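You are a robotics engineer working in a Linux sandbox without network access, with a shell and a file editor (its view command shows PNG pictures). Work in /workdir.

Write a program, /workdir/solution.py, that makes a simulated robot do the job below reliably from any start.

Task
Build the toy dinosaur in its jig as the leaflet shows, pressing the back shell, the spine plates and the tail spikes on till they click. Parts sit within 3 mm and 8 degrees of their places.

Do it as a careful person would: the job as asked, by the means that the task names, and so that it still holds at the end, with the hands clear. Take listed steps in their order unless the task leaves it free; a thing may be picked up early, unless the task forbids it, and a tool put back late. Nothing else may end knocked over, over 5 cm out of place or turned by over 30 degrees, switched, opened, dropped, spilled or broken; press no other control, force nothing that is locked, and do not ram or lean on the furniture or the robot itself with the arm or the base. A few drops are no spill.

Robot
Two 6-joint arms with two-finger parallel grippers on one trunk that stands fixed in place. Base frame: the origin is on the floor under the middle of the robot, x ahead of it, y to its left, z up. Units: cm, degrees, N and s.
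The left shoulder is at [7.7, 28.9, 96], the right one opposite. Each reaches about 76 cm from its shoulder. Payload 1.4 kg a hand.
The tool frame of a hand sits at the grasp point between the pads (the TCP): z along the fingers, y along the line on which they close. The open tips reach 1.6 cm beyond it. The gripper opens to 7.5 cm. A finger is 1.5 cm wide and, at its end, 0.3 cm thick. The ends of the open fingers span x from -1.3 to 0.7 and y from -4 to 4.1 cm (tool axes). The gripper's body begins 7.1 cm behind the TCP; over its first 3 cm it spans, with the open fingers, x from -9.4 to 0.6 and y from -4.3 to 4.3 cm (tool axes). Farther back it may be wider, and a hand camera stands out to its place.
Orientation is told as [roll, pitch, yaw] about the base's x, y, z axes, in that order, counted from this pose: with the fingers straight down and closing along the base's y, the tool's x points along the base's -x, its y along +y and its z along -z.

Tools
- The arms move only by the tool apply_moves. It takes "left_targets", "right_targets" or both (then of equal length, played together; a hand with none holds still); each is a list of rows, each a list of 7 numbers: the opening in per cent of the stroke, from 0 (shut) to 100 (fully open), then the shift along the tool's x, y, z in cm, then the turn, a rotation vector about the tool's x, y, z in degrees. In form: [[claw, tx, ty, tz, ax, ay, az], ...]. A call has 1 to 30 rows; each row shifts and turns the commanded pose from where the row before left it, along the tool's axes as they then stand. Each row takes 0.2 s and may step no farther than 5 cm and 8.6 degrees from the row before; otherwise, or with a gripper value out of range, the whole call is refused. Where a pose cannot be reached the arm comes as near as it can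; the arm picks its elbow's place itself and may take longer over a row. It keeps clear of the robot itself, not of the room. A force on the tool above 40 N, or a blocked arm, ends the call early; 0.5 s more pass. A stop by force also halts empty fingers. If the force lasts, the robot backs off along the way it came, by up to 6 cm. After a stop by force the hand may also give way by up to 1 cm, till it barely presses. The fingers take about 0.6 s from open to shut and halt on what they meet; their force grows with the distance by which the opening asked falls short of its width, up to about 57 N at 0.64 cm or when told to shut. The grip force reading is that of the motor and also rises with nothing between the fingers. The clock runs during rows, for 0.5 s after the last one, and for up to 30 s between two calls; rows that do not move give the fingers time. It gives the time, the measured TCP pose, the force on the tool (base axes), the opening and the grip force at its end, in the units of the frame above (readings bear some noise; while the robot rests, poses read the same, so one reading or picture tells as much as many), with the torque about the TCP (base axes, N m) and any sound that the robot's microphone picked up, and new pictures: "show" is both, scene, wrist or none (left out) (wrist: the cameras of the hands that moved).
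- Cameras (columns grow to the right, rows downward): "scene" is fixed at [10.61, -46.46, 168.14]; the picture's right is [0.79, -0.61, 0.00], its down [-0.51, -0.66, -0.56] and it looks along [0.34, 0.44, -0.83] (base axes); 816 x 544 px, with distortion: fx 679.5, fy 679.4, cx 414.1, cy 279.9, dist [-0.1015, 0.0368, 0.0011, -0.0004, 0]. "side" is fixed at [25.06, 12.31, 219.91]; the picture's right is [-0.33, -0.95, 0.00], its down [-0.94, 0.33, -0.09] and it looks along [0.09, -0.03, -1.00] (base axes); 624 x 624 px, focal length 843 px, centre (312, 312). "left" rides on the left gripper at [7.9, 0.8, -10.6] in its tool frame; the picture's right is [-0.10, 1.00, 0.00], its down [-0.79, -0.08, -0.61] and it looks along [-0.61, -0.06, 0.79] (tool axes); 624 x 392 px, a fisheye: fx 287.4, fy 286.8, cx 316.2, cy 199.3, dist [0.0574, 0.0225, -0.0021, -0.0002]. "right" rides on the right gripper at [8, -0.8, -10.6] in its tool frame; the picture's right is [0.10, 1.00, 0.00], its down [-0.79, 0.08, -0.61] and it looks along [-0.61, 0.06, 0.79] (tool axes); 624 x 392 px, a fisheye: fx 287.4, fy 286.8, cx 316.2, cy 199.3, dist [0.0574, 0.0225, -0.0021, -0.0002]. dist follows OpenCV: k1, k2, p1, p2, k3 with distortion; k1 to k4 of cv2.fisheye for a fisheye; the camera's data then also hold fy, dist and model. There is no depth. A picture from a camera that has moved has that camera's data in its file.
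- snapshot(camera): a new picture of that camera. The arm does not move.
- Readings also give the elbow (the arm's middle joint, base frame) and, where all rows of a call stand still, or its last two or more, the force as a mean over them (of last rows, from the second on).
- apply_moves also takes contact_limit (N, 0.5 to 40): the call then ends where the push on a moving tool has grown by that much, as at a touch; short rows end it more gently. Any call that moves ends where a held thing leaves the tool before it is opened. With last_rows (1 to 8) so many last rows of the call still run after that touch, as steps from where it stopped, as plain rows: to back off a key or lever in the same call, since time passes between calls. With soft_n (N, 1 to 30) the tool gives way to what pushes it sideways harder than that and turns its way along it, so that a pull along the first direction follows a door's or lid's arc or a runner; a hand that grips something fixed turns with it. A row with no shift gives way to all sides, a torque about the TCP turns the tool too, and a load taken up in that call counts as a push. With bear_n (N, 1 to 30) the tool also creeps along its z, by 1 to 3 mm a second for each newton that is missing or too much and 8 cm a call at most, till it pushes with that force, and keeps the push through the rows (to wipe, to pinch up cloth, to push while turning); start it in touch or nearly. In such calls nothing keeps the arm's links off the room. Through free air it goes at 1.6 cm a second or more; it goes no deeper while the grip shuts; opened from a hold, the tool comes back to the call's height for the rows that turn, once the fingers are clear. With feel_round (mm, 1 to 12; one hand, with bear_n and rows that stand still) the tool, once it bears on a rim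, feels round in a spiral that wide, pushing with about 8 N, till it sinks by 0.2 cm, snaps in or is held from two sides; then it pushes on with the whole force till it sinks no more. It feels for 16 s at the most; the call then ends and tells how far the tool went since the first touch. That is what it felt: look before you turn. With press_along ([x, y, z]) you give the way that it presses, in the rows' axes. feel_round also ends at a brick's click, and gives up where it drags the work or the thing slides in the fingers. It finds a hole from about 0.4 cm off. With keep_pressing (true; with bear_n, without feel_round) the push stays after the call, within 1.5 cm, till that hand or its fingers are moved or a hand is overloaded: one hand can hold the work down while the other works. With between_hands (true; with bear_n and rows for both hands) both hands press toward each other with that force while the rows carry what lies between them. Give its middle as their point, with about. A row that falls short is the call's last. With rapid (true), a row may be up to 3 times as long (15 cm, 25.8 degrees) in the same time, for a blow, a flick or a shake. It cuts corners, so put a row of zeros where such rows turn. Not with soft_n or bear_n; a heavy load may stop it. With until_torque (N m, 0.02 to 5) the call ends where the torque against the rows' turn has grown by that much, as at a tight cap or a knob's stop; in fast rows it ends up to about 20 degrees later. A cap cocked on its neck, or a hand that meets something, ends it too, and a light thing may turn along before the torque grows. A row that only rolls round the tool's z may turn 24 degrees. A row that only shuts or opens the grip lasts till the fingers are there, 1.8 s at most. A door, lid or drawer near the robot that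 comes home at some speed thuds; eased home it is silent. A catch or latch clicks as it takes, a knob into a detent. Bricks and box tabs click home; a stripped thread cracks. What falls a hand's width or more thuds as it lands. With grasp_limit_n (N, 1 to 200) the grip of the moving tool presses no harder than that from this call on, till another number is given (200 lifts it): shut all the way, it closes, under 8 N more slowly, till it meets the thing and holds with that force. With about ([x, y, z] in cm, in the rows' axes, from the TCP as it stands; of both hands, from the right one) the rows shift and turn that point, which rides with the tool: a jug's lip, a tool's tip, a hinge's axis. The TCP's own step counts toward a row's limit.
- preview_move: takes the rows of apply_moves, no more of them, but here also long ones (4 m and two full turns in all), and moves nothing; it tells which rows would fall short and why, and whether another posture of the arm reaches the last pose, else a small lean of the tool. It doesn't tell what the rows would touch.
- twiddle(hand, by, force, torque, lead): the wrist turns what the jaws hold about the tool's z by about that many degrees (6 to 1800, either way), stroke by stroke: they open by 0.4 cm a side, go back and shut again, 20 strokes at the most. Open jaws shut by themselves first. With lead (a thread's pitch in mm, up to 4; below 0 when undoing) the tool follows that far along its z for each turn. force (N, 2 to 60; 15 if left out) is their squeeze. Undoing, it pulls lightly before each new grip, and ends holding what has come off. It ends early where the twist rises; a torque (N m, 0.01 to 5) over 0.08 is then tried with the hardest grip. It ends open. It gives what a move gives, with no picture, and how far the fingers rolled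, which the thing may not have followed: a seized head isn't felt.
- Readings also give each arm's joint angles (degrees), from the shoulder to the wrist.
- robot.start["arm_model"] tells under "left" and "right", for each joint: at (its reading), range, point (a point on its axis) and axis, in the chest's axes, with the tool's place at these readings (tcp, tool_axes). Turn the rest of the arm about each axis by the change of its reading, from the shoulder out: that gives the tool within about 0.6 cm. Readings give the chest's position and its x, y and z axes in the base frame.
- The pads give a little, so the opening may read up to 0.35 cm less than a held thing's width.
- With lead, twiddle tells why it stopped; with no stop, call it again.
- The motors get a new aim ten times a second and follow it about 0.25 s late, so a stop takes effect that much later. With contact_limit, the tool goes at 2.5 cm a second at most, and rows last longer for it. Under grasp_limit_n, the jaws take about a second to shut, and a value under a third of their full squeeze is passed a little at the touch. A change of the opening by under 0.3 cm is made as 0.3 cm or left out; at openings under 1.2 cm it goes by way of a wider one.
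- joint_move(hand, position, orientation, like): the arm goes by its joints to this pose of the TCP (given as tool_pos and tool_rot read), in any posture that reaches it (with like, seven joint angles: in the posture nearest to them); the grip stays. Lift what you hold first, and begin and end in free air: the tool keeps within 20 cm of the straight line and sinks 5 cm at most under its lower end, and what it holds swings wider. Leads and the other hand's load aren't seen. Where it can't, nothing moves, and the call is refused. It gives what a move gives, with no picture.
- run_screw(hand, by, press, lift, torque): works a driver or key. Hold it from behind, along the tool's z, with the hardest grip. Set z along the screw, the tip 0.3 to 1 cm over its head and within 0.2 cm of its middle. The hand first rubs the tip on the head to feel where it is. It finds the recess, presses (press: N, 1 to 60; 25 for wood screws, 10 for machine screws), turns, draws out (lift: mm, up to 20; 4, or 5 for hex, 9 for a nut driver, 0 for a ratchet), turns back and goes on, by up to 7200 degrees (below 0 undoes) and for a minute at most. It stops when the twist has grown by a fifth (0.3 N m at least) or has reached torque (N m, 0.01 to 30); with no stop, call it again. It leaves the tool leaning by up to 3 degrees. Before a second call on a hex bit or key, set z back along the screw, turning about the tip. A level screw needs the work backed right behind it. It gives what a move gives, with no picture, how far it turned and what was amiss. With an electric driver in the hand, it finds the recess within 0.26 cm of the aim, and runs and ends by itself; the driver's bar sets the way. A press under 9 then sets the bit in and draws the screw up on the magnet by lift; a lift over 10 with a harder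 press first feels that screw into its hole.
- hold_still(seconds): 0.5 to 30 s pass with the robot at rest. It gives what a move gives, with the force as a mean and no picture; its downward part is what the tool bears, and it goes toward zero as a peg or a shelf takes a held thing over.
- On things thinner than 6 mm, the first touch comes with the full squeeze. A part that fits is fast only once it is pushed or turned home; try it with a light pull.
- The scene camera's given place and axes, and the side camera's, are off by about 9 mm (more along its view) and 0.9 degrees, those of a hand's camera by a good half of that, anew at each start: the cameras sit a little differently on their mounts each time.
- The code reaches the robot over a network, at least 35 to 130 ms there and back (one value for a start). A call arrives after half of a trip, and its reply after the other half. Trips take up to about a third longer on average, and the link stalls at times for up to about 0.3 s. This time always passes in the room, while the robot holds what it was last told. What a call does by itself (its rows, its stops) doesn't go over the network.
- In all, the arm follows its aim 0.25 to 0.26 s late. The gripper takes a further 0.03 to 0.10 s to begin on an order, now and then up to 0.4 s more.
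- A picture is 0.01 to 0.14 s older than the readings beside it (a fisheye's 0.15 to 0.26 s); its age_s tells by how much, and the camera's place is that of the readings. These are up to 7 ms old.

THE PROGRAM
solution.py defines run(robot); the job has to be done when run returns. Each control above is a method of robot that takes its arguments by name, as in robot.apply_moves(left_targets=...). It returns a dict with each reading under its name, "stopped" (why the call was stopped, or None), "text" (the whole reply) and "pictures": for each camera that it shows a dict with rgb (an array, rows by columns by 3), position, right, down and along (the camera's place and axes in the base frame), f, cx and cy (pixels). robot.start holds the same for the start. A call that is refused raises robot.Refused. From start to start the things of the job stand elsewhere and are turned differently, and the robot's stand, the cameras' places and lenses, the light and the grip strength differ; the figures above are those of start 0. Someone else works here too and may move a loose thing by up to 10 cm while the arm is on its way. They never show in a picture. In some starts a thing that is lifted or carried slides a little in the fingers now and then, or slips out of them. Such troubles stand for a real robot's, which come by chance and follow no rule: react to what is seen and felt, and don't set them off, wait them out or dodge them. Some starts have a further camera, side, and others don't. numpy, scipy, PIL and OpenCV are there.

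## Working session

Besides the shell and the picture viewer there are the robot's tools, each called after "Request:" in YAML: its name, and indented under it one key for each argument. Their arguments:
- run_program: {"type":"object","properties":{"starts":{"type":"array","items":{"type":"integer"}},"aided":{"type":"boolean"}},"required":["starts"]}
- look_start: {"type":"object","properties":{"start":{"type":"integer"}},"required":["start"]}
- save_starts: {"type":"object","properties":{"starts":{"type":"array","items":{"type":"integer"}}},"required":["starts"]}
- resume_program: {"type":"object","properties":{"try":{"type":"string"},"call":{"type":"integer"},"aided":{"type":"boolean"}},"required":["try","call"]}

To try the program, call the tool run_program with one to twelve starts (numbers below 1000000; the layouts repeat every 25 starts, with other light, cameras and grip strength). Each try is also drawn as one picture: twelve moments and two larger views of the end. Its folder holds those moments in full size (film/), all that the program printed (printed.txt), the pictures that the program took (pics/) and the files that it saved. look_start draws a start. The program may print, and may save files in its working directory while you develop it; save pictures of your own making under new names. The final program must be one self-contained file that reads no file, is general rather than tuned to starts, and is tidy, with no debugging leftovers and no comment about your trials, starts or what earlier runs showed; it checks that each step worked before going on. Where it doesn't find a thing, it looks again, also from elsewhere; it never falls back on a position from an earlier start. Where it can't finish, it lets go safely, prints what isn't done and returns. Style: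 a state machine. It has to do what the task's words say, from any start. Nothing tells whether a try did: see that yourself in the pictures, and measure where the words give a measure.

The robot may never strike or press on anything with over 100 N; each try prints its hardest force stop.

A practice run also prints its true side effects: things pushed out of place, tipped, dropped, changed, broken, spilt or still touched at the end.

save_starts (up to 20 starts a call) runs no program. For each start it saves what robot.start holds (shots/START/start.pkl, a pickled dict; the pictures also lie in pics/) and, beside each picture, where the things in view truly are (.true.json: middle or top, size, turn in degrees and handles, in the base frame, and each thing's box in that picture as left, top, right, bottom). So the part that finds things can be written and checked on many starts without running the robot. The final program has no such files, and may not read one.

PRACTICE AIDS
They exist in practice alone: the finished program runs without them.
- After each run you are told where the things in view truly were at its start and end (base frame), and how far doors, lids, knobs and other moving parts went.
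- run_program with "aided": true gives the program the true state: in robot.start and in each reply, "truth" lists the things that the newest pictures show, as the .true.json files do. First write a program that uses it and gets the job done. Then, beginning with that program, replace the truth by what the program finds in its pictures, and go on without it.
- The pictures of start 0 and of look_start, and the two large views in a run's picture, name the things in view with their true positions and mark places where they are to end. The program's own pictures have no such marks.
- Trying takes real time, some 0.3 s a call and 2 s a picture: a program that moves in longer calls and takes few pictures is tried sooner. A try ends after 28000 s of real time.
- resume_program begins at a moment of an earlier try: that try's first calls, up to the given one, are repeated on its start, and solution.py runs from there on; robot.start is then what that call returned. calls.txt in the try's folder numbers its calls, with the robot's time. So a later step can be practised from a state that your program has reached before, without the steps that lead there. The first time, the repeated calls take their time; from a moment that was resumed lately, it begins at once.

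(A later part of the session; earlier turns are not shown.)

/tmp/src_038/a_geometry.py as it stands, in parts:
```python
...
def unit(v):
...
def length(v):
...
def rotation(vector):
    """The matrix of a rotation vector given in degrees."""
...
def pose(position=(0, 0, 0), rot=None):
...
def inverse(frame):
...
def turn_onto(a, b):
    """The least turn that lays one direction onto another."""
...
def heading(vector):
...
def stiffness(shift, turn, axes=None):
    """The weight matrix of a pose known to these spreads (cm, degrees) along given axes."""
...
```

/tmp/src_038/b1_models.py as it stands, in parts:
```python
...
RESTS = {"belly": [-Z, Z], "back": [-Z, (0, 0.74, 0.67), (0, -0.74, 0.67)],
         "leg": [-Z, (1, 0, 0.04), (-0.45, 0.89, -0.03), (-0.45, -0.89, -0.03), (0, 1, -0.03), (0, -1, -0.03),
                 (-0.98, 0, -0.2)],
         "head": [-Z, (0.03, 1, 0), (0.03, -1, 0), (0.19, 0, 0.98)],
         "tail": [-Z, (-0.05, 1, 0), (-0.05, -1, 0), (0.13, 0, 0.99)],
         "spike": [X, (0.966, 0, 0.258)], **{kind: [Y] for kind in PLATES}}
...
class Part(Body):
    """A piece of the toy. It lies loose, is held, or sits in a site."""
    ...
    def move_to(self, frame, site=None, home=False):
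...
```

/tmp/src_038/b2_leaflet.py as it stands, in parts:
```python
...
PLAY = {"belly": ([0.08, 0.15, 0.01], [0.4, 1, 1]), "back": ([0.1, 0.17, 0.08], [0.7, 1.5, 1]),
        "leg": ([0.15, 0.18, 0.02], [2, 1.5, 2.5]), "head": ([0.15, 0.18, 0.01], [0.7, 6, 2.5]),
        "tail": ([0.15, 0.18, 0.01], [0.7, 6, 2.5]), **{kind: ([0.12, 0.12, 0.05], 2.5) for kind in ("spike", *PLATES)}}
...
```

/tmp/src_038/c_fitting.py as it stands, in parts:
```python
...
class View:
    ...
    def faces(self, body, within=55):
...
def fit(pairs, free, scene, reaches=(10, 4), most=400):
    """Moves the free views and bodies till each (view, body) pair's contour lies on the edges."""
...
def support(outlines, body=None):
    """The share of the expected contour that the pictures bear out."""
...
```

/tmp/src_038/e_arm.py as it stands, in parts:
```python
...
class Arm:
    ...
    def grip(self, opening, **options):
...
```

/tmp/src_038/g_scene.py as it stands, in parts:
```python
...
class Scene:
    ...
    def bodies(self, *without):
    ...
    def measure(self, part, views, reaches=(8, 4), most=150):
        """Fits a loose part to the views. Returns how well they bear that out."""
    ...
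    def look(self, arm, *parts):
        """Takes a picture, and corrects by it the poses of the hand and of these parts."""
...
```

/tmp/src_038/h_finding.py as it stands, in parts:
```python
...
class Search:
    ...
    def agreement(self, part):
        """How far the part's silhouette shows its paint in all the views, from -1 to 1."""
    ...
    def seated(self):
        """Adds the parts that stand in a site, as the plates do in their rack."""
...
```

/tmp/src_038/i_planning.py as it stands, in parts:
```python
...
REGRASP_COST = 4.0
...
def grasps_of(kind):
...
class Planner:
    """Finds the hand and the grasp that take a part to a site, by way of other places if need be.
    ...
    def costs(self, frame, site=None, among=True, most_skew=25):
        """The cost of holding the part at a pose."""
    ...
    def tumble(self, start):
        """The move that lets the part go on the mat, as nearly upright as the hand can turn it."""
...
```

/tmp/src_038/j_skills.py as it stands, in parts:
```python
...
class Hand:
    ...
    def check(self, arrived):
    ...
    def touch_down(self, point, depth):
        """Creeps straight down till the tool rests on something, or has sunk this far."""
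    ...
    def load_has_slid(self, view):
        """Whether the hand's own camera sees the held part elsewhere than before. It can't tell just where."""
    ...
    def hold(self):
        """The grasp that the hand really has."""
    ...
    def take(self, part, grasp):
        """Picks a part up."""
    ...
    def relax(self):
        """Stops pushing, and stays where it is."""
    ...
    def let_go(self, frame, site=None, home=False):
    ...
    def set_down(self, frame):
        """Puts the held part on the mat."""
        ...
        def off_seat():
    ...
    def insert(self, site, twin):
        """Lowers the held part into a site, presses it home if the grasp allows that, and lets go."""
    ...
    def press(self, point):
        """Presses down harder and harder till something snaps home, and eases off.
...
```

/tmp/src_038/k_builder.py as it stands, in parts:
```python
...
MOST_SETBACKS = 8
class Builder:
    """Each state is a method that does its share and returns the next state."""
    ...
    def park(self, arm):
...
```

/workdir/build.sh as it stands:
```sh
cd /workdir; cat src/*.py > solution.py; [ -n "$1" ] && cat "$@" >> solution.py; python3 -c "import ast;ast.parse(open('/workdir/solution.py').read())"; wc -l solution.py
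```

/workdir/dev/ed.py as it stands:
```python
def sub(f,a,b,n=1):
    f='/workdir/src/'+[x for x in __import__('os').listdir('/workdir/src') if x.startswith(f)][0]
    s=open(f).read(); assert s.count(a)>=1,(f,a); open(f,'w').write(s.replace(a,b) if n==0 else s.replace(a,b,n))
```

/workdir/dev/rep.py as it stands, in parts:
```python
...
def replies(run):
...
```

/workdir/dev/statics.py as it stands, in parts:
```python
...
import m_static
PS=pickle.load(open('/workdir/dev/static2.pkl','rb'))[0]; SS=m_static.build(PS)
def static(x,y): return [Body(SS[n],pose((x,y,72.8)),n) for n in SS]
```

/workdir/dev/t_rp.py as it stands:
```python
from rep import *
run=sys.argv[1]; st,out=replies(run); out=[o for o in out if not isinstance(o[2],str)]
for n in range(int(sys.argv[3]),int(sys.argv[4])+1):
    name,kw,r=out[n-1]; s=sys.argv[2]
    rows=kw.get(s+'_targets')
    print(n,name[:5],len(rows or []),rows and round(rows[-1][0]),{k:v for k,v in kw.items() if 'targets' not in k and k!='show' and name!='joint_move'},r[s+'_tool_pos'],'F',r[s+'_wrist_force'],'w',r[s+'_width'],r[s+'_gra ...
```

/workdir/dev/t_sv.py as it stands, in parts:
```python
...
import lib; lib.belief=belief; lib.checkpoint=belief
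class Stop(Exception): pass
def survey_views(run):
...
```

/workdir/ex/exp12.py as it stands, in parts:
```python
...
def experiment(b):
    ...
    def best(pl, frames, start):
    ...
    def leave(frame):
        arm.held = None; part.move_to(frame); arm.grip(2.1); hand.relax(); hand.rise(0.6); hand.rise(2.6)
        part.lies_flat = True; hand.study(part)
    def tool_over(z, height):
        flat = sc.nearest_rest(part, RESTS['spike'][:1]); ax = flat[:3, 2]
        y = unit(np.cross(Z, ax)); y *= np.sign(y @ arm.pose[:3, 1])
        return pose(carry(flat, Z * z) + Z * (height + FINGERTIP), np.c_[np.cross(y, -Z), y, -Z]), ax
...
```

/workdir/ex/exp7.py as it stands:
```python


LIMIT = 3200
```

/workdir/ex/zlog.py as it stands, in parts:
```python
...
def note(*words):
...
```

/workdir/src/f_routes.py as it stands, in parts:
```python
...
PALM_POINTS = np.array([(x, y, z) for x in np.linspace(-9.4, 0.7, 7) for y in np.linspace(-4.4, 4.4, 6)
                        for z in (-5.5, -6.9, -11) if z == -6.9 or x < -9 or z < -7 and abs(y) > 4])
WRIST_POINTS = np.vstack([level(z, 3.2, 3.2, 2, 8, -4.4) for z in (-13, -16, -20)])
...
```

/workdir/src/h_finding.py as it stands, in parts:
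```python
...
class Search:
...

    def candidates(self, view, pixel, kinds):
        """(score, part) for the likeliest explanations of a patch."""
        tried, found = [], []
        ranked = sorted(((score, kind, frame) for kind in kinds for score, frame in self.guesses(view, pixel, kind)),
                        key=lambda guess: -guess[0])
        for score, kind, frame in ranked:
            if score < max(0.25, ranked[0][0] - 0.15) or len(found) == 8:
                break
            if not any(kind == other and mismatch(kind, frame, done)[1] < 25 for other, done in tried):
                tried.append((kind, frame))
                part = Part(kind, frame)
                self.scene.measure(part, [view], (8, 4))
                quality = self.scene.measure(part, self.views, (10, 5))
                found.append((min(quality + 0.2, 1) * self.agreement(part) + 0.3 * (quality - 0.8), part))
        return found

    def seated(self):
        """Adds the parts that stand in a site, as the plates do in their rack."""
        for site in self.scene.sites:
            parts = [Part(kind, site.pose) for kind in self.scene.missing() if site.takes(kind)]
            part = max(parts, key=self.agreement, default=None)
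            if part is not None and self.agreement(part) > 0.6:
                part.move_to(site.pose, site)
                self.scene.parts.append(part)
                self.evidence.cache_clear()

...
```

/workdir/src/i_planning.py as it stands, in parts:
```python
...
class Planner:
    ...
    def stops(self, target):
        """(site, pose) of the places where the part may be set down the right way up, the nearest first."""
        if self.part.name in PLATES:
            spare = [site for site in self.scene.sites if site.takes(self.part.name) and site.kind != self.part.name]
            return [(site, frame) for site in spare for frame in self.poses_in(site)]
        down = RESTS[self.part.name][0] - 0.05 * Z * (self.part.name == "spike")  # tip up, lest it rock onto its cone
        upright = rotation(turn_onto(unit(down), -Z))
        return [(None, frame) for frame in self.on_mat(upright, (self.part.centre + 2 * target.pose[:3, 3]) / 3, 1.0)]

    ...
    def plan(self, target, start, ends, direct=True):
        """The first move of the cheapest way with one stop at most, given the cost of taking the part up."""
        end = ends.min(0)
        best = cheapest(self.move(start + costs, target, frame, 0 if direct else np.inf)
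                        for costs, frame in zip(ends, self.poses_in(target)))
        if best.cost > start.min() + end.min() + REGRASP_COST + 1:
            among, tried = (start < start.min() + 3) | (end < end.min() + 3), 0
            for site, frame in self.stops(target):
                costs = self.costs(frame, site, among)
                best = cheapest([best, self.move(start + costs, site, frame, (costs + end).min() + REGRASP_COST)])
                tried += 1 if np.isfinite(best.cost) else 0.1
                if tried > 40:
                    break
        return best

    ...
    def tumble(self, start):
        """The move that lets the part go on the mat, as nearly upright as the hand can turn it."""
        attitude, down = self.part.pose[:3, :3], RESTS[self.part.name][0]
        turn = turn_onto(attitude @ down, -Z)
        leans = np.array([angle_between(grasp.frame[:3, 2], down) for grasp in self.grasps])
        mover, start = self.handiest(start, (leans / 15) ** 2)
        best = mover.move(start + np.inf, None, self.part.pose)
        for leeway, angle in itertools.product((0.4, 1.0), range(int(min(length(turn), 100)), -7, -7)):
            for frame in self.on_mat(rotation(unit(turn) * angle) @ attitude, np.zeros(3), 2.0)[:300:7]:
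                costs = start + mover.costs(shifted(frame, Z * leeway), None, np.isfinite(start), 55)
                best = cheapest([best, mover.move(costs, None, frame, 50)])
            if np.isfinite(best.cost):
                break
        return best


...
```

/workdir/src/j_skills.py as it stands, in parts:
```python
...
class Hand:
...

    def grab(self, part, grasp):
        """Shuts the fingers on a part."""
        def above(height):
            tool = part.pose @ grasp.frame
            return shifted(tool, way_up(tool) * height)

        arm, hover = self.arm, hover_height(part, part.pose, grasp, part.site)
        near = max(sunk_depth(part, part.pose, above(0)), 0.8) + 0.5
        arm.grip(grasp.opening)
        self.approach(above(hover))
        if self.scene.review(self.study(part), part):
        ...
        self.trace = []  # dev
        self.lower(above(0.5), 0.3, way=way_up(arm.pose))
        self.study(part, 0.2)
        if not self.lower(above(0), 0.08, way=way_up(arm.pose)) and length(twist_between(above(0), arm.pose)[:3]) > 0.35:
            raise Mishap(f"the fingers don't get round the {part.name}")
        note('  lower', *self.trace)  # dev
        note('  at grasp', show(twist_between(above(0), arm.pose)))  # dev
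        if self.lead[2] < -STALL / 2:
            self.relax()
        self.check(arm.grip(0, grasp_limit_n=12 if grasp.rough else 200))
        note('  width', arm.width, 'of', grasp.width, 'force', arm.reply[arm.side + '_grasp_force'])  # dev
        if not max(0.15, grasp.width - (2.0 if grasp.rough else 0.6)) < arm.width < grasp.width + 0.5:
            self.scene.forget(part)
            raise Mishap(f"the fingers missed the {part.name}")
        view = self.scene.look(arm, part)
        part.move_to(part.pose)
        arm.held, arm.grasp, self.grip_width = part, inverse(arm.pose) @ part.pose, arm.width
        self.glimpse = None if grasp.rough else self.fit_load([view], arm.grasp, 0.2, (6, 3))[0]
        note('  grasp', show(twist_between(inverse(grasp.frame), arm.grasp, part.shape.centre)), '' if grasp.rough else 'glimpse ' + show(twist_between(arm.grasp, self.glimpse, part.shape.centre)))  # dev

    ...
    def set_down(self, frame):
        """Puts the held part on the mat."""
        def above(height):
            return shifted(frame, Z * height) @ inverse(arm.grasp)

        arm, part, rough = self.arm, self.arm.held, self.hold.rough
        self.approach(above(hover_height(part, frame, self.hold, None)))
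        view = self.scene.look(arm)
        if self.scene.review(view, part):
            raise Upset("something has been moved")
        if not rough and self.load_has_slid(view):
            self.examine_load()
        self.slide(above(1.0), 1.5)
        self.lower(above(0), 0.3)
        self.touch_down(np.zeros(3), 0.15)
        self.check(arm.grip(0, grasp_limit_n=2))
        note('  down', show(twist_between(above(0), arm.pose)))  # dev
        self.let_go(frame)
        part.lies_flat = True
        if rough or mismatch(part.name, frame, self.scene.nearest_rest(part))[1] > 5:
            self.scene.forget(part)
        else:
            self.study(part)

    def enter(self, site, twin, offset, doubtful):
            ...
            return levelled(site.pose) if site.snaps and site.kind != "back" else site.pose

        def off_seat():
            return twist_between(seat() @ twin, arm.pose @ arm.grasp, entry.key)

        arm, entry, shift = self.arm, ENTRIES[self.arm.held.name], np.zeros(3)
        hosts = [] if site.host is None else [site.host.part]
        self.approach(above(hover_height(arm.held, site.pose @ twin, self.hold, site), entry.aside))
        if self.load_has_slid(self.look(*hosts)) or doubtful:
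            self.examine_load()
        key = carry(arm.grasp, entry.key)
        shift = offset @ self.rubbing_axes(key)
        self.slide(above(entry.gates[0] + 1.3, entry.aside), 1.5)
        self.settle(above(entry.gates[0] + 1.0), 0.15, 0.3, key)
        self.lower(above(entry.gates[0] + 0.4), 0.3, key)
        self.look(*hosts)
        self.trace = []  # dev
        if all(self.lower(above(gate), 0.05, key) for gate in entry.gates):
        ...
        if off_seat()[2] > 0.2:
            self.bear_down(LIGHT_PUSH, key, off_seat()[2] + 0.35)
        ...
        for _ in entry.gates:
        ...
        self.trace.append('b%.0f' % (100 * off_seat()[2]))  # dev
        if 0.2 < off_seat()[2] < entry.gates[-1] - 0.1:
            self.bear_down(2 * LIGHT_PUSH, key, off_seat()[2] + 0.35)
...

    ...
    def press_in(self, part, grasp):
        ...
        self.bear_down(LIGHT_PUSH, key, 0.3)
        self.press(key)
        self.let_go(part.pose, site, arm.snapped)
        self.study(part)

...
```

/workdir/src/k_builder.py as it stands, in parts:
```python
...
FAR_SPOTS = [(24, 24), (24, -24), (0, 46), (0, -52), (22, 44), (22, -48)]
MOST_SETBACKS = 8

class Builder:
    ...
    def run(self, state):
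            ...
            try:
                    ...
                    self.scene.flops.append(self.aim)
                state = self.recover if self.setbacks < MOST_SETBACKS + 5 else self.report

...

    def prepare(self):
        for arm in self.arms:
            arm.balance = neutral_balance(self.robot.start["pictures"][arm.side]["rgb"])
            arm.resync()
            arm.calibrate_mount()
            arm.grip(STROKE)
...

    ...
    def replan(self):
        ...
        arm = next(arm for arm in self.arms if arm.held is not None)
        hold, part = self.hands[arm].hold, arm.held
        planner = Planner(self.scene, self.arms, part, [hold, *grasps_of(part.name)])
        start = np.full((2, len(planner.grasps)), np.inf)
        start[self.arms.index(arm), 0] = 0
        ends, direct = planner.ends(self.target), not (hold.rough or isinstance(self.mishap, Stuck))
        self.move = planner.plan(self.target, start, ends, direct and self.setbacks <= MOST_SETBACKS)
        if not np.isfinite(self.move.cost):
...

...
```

```bash
cd /workdir && cat > /tmp/e.py <<'E'
import sys; sys.path.insert(0,'/workdir/dev')
from ed import sub
# spike set-down
sub('j','''        self.touch_down(np.zeros(3), 0.15)
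        self.check(arm.grip(0, grasp_limit_n=2))
''','''        self.check(arm.grip(0, grasp_limit_n=2))
        self.touch_down(np.zeros(3), 0.35 if part.name == "spike" else 0.15)
''')
sub('j','''"""Puts the held part on the mat."""''','''"""Puts the held part on the mat. The grip is light at the last, so that the part settles before it is free."""''')
sub('j','''        self.relax()
        arm.held = None
        part.move_to(frame if site is None else site.pose, site, home)
        arm.grip(grasp.opening)
''','''        arm.held = None
        part.move_to(frame if site is None else site.pose, site, home)
        arm.grip(grasp.opening)
        self.relax()
''')
sub('j','''        self.press(key)
        self.let_go(''','''        self.press(key)
        self.relax()
        self.let_go(''')
sub('i','''        down = RESTS[self.part.name][0] - 0.05 * Z * (self.part.name == "spike")  # tip up, lest it rock onto its cone
''','''        down = RESTS[self.part.name][0] + 0.035 * Z * (self.part.name == "spike")  # dropping its tip would rock it over
''')
# palm points, stops
sub('f','''for z in (-5.5, -6.9, -11) if z == -6.9 or x < -9 or z < -7 and abs(y) > 4])''','''for z in (-5.5, -6.9, -8.3, -9.6, -11) if z == -6.9 or x < -9 or z == -11 and abs(y) > 4])''')
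sub('i','''        if best.cost > start.min() + end.min() + REGRASP_COST + 1:
''','''        least = start.min() + end.min() + REGRASP_COST
        if best.cost > least + 1:
''')
sub('i','''tried += 1 if np.isfinite(best.cost) else 0.1''','''tried += 1 if best.cost < least + 8 else 0.1''')
sub('i','''        turn = turn_onto(attitude @ down, -Z)
''','''        turn = turn_onto(attitude @ down, -Z)
        if length(turn) > 150:
            turn = 180 * unit(attitude[:, 0] * [1, 1, 0])
''')
# grip
sub('j','''        self.check(arm.grip(0, grasp_limit_n=12 if grasp.rough else 200))
''','''        self.shut(part, grasp)
''')
sub('j','''    def grab(self, part, grasp):
        """Shuts the fingers on a part."""
''','''    def shut(self, part, grasp):
        """Shuts the fingers, in two stages on a thin part. If the robot starts back, the part comes along."""
        arm, before = self.arm, inverse(self.arm.pose) @ part.pose
        if grasp.width < 1:
            self.check(arm.grip(grasp.width + 0.15))
        calm = arm.grip(0, grasp_limit_n=12 if grasp.rough else 200)
        if not calm and arm.reply[arm.side + "_grasp_force"] > 5 and arm.width > 0.15:
            part.move_to(arm.pose @ before)
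            arm.held, arm.grasp, self.grip_width, self.glimpse = part, before, arm.width, None
        self.check(calm)

    def grab(self, part, grasp):
        """Gets the fingers round a part, and grips it."""
''')
sub('j','''        if self.load_has_slid(self.look(*hosts)) or doubtful:
''','''        view = self.look(*hosts)
        if doubtful or self.hold.rough or self.load_has_slid(view):
''')
sub('j','''        if 0.2 < off_seat()[2] < entry.gates[-1] - 0.1:''','''        if not site.rolls and 0.2 < off_seat()[2] < entry.gates[-1] - 0.1:''')
# finding
sub('h','''                part = Part(kind, frame)
                self.scene.measure(part, [view], (8, 4))
                quality = self.scene.measure(part, self.views, (10, 5))
                found.append((min(quality + 0.2, 1) * self.agreement(part) + 0.3 * (quality - 0.8), part))
        return found
''','''                found.append(self.rated(Part(kind, frame), view))
        for _, part in sorted(found, key=lambda candidate: -candidate[0])[:1]:
            if RESTS[part.name][0][2] < 0 and part.pose[2, 2] < 0.9:
                upright = pose(part.centre, rotation(Z * heading(part.pose[:3, 0]))) @ pose(-part.shape.centre)
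                found.append(self.rated(Part(part.name, upright), view))
        return found
''')
sub('h','''    def candidates(self''','''    def rated(self, part, view):
        """(score, part) after a fit to one view and then to all. In doubt, a part stands the right way up."""
        self.scene.measure(part, [view], (8, 4))
        quality = self.scene.measure(part, self.views, (10, 5))
        return min(quality + 0.2, 1) * self.agreement(part) + 0.3 * (quality - 0.8) + 0.03 * (part.pose[2, 2] > 0.9), part

    def candidates(self''')
sub('h','''            if part is not None and self.agreement(part) > 0.6:
''','''            if part is None or self.agreement(part) < 0.6:
                continue
            part.prior, views = (site.pose, stiffness(*PLAY[part.name])), [v for v in self.views if v.faces(part)]
            quality = support(fit([(view, part) for view in views], [part], [*self.scene.bodies(), part], (6, 4)))
            note('  seated', part.name, '%.2f' % quality)  # dev
            if quality > 0.28:
''')
# builder
sub('k','''MOST_SETBACKS = 8''','''MOST_SETBACKS = 12''')
sub('k','''MOST_SETBACKS + 5 else self.report''','''MOST_SETBACKS + 5 else self.finish''')
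sub('k','''        hold, part = self.hands[arm].hold, arm.held
        planner = Planner(self.scene, self.arms, part, [hold, *grasps_of(part.name)])
        start = np.full((2, len(planner.grasps)), np.inf)
        start[self.arms.index(arm), 0] = 0
        ends, direct = planner.ends(self.target), not (hold.rough or isinstance(self.mishap, Stuck))
''','''        planner, start = self.planner_for_load(arm)
        ends, direct = planner.ends(self.target), not (self.hands[arm].hold.rough or isinstance(self.mishap, Stuck))
''')
sub('k','''    def prepare(self):''','''    def planner_for_load(self, arm):
        """A planner for the part in a hand, and the costs that make it begin with the grasp that the hand has."""
        planner = Planner(self.scene, self.arms, arm.held, [self.hands[arm].hold, *grasps_of(arm.held.name)])
        start = np.full((2, len(planner.grasps)), np.inf)
        start[self.arms.index(arm), 0] = 0
        return planner, start

    def prepare(self):''')
sub('k','''        for arm in self.arms:
            self.park(arm)
        return self.report
''','''        """Lays down on the mat what is still held, and takes the hands away."""
        for arm, hand in self.hands.items():
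            with contextlib.suppress(Mishap, self.robot.Refused):
                if arm.held is not None:
                    planner, start = self.planner_for_load(arm)
                    move = planner.tumble(start)
                    if np.isfinite(move.cost):
                        hand.set_down(move.pose)
            with contextlib.suppress(Mishap, self.robot.Refused):
                self.park(arm)
        return self.report
''')
E
python3 /tmp/e.py && cd dev && sed -i 's/^class Stop/def note(*w): print(*w[1:],end=";") if "seated" in w[0] else None\nlib.note=note\nclass Stop/' t_sv.py && (python3 t_sv.py 038_start48 038_start49 038_start53 038_start56 034_start47 034_start44 > /tmp/o1 & python3 t_sv.py 038_start51 038_start57 038_start58 038_start59 034_start42 034_start38 > /tmp/o2; wait; cat /tmp/o1 /tmp/o2 | sed 's/ plate//g; s/small/S/g; s/medium/M/g; s/large/L/g')
```

```text
M 0.80;S 0.77;S 0.80;M 0.80;S 0.79;L 0.82;M 0.72;S 0.76;8_start48  leg 0.93/0.51 leg 0.91/0.52 leg 0.97/0.57 head 0.98/0.81 tail 0.89/0.81 leg 0.99/0.68 back 0.91/0.22 belly 0.82/0.52 [] 8 14s
M 0.79;S 0.74;S 0.79;M 0.81;S 0.80;L 0.81;M 0.80;S 0.78;8_start49  leg 0.99/0.59 leg 0.98/0.68 leg 0.98/0.55 head 0.97/0.79 tail 0.93/0.48 leg 0.97/0.00 back 0.90/0.73 belly 0.75/0.49 [] 8 13s
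M 0.74;S 0.74;S 0.71;M 0.77;S 0.75;L 0.85;M 0.79;S 0.84;8_start53  leg 0.97/0.54 leg 0.95/0.47 leg 0.96/0.26 leg 0.92/0.44 tail 0.97/0.93 head 0.82/0.65 back 0.76/0.53 belly 0.86/0.63 [] 8 11s
M 0.78;S 0.69;S 0.90;M 0.88;S 0.77;L 0.83;M 0.79;S 0.86;8_start56  tail 0.84/0.39 leg 0.81/0.27 leg 0.82/0.44 leg 0.93/0.56 leg 0.81/0.37 head 0.81/0.54 back 0.88/0.67 belly 0.63/0.49 [] 8 15s
M 0.81;S 0.85;S 0.84;M 0.83;S 0.81;L 0.90;M 0.84;S 0.88;4_start47  tail 0.90/0.83 leg 0.95/0.59 leg 0.94/0.34 leg 0.93/0.66 head[1] 0.82/0.64 leg 0.86/0.80 back 0.90/0.34 belly 0.78/0.65 ['spike'] 8 12s
M 0.79;S 0.81;S 0.77;M 0.76;S 0.76;L 0.81;M 0.72;S 0.78;4_start44  leg 0.98/0.50 leg 0.88/0.45 leg 0.95/0.46 leg 0.95/0.39 head 0.85/0.74 back 0.94/0.74 belly 0.87/0.64 tail 0.64/0.58 [] 8 14s
M 0.82;S 0.75;S 0.82;M 0.83;S 0.78;L 0.82;M 0.76;S 0.80;8_start51  leg 0.89/0.58 leg 0.95/0.48 head 0.93/0.76 leg 0.93/0.59 leg 0.91/0.55 back 0.90/0.65 belly 0.80/0.63 tail 0.67/0.61 [] 8 13s
M 0.74;S 0.63;S 0.57;M 0.74;S 0.67;L 0.86;M 0.56;S 0.47;8_start57  leg 0.93/0.58 leg 0.90/0.53 leg 0.90/0.62 leg 0.89/0.58 tail 0.81/0.55 head 0.87/0.67 back 0.87/0.28 belly 0.91/0.67 [] 8 9s
M 0.85;S 0.89;S 0.88;M 0.90;S 0.83;L 0.91;M 0.84;S 0.86;8_start58  leg 0.96/0.48 leg 0.93/0.41 leg 0.94/0.66 head 0.88/0.68 tail 0.91/0.79 leg[6] 0.87/0.71 back 0.83/0.52 belly 0.78/0.50 ['spike'] 8 8s
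M 0.70;S 0.78;S 0.86;M 0.79;S 0.69;L 0.78;M 0.70;S 0.72;8_start59  leg 0.87/0.47 leg 0.90/0.46 head 0.79/0.53 leg 0.91/0.50 leg 0.92/0.56 tail 0.78/0.68 back 0.85/0.70 belly 0.81/0.47 [] 8 12s
M 0.85;S 0.86;S 0.85;M 0.91;S 0.90;L 0.90;M 0.84;S 0.94;4_start42  leg 0.87/0.51 leg 0.96/0.60 leg 0.94/0.40 head 0.89/0.68 leg 0.81/0.57 back 0.83/0.45 belly 0.89/0.57 tail 0.58/0.50 [] 8 14s
M 0.83;S 0.86;S 0.87;M 0.86;S 0.85;L 0.91;M 0.87;S 0.83;4_start38  leg 0.84/0.32 head 0.86/0.47 leg 0.86/0.35 leg[3] 0.82/0.45 leg 0.90/0.65 belly 0.77/0.68 tail 0.74/0.63 back 0.69/0.46 [] 8 19s
```

```bash
cd /workdir && cat > ex/exp13.py <<'E'


LIMIT = 600
def experiment(b):
    sc = b.scene
    plate = [p for p in sc.parts if p.name == 'small plate'][0]; home = plate.site
    pl = Planner(sc, b.arms, plate, grasps_of(plate.name)); m = pl.move(pl.costs(plate.pose, home), home, plate.pose)
    b.park(m.arm.partner); hand = b.hands[m.arm]
    hand.take(plate, m.grasp); hand.glimpse = None; hand.insert(home, m.pose)
    spike = [p for p in sc.parts if p.name == 'spike'][0]
    pl = Planner(sc, b.arms, spike, grasps_of('spike')); m = pl.move(pl.costs(spike.pose), None, spike.pose)
    b.park(m.arm.partner); b.hands[m.arm].take(spike, m.grasp)
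    return b.finish
Builder.choose = experiment
E
bash build.sh ex/zlog.py ex/exp13.py; cd dev; timeout 500 python3 t_nm.py 038_start52:1973 038_start49:1800 2>&1 | tail -4 | cut -c1-200
```

```text
2756 solution.py
038_start52:1973 26s right cost 15.4 None part z [-0.5   0.87 -0.03] [-12.5 -20.8   0.6] rough False [[0.0, 1.0, 0.0], [0.99, 0.0, 0.13], [-1.27, 0.0, 0.65]] tool z,y [-0.   -0.13 -0.99] 0.0 -> [-0.05
038_start49:1800 19s right cost 13.5 None part z [ 0.86 -0.51  0.  ] [ -2.8 -43.5   0.6] rough False [[0.0, 1.0, 0.0], [1.0, 0.0, 0.0], [-1.28, 0.0, 0.82]] tool z,y [ 0.  0. -1.] -0.0 -> [ 0. -0. -1.]
```

Request:
run_program:
  starts: [57]
  aided: true

```text
start 57: the program ran to its end; ended at 187 s after 146 calls; force stops 0; side effects: none; picture: runs/040_start57/film.png
truly, at the start (base frame, cm): belly shell middle [51.5, 39.5, 74.1], turned -86.0 degrees; dinosaur leg middle [40.9, 43.9, 75.6], turned -9.0 degrees; dinosaur leg middle [40.6, 23.0, 75.6], turned 129.0 degrees; dinosaur leg middle [34.5, 47.1, 75.6], turned 27.0 degrees; dinosaur leg middle [37.9, 33.8, 75.6], turned 2.0 degrees; dinosaur head middle [44.7, -32.1, 73.9], turned 92.0 degrees; dinosaur tail middle [37.3, 1.5, 74.1], turned -129.0 degrees; back shell middle [61.5, 46.6, 74.9], turned -96.0 degrees; small spine plate middle [56.0, -16.0, 74.6], turned -90.0 degrees; medium spine plate middle [56.0, -26.0, 74.9], turned -90.0 degrees; large spine plate middle [61.5, -16.0, 75.2], turned -90.0 degrees; medium spine plate middle [56.0, -11.0, 74.9], turned -90.0 degrees; small spine plate middle [61.5, -11.0, 74.6], turned -90.0 degrees; medium spine plate middle [61.5, -21.0, 74.9], turned -90.0 degrees; small spine plate middle [56.0, -21.0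, 74.6], turned -90.0 degrees; small spine plate middle [61.5, -26.0, 74.6], turned -90.0 degrees
truly, at the end (base frame, cm): belly shell middle [51.5, 39.5, 74.1], turned -86.0 degrees; dinosaur leg middle [40.9, 43.9, 75.6], turned -9.0 degrees; dinosaur leg middle [40.6, 23.0, 75.6], turned 129.0 degrees; dinosaur leg middle [34.5, 47.1, 75.6], turned 27.0 degrees; dinosaur leg middle [37.9, 33.8, 75.6], turned 2.0 degrees; dinosaur head middle [44.7, -32.1, 73.9], turned 92.0 degrees; dinosaur tail middle [37.3, 1.5, 74.1], turned -129.0 degrees; back shell middle [61.5, 46.6, 74.9], turned -96.0 degrees; small spine plate middle [56.0, -16.0, 74.6], turned -87.0 degrees; medium spine plate middle [56.0, -26.0, 74.9], turned -90.0 degrees; large spine plate middle [61.5, -16.0, 75.2], turned -90.0 degrees; medium spine plate middle [56.0, -11.0, 74.9], turned -90.0 degrees; small spine plate middle [61.5, -11.0, 74.6], turned -90.0 degrees; medium spine plate middle [61.5, -21.0, 74.9], turned -90.0 degrees; small spine plate middle [56.0, -21.0, 74.6], turned -90.0 degrees; small spine plate middle [61.5, -26.0, 74.6], turned -90.0 degrees
Not done: belly shell, leg, leg, leg, leg, head, tail, back shell, small plate on the back, medium plate on the back, large plate on the back, medium plate on the back, small plate on the back, small plate on the head, medium plate on the tail, small plate on the tail, tail spike, tail spike, tail spike, tail spike
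calls 146 pics 34 sim 187 cpu 15 wall 182
```

```bash
cd /workdir && bash build.sh ex/zlog.py ex/exp7.py && rm -rf /tmp/src_041 && cp -r src /tmp/src_041
df -h /workdir | tail -1
```

```text
2745 solution.py
/dev/vda        252G   12G   70G  15% /
```

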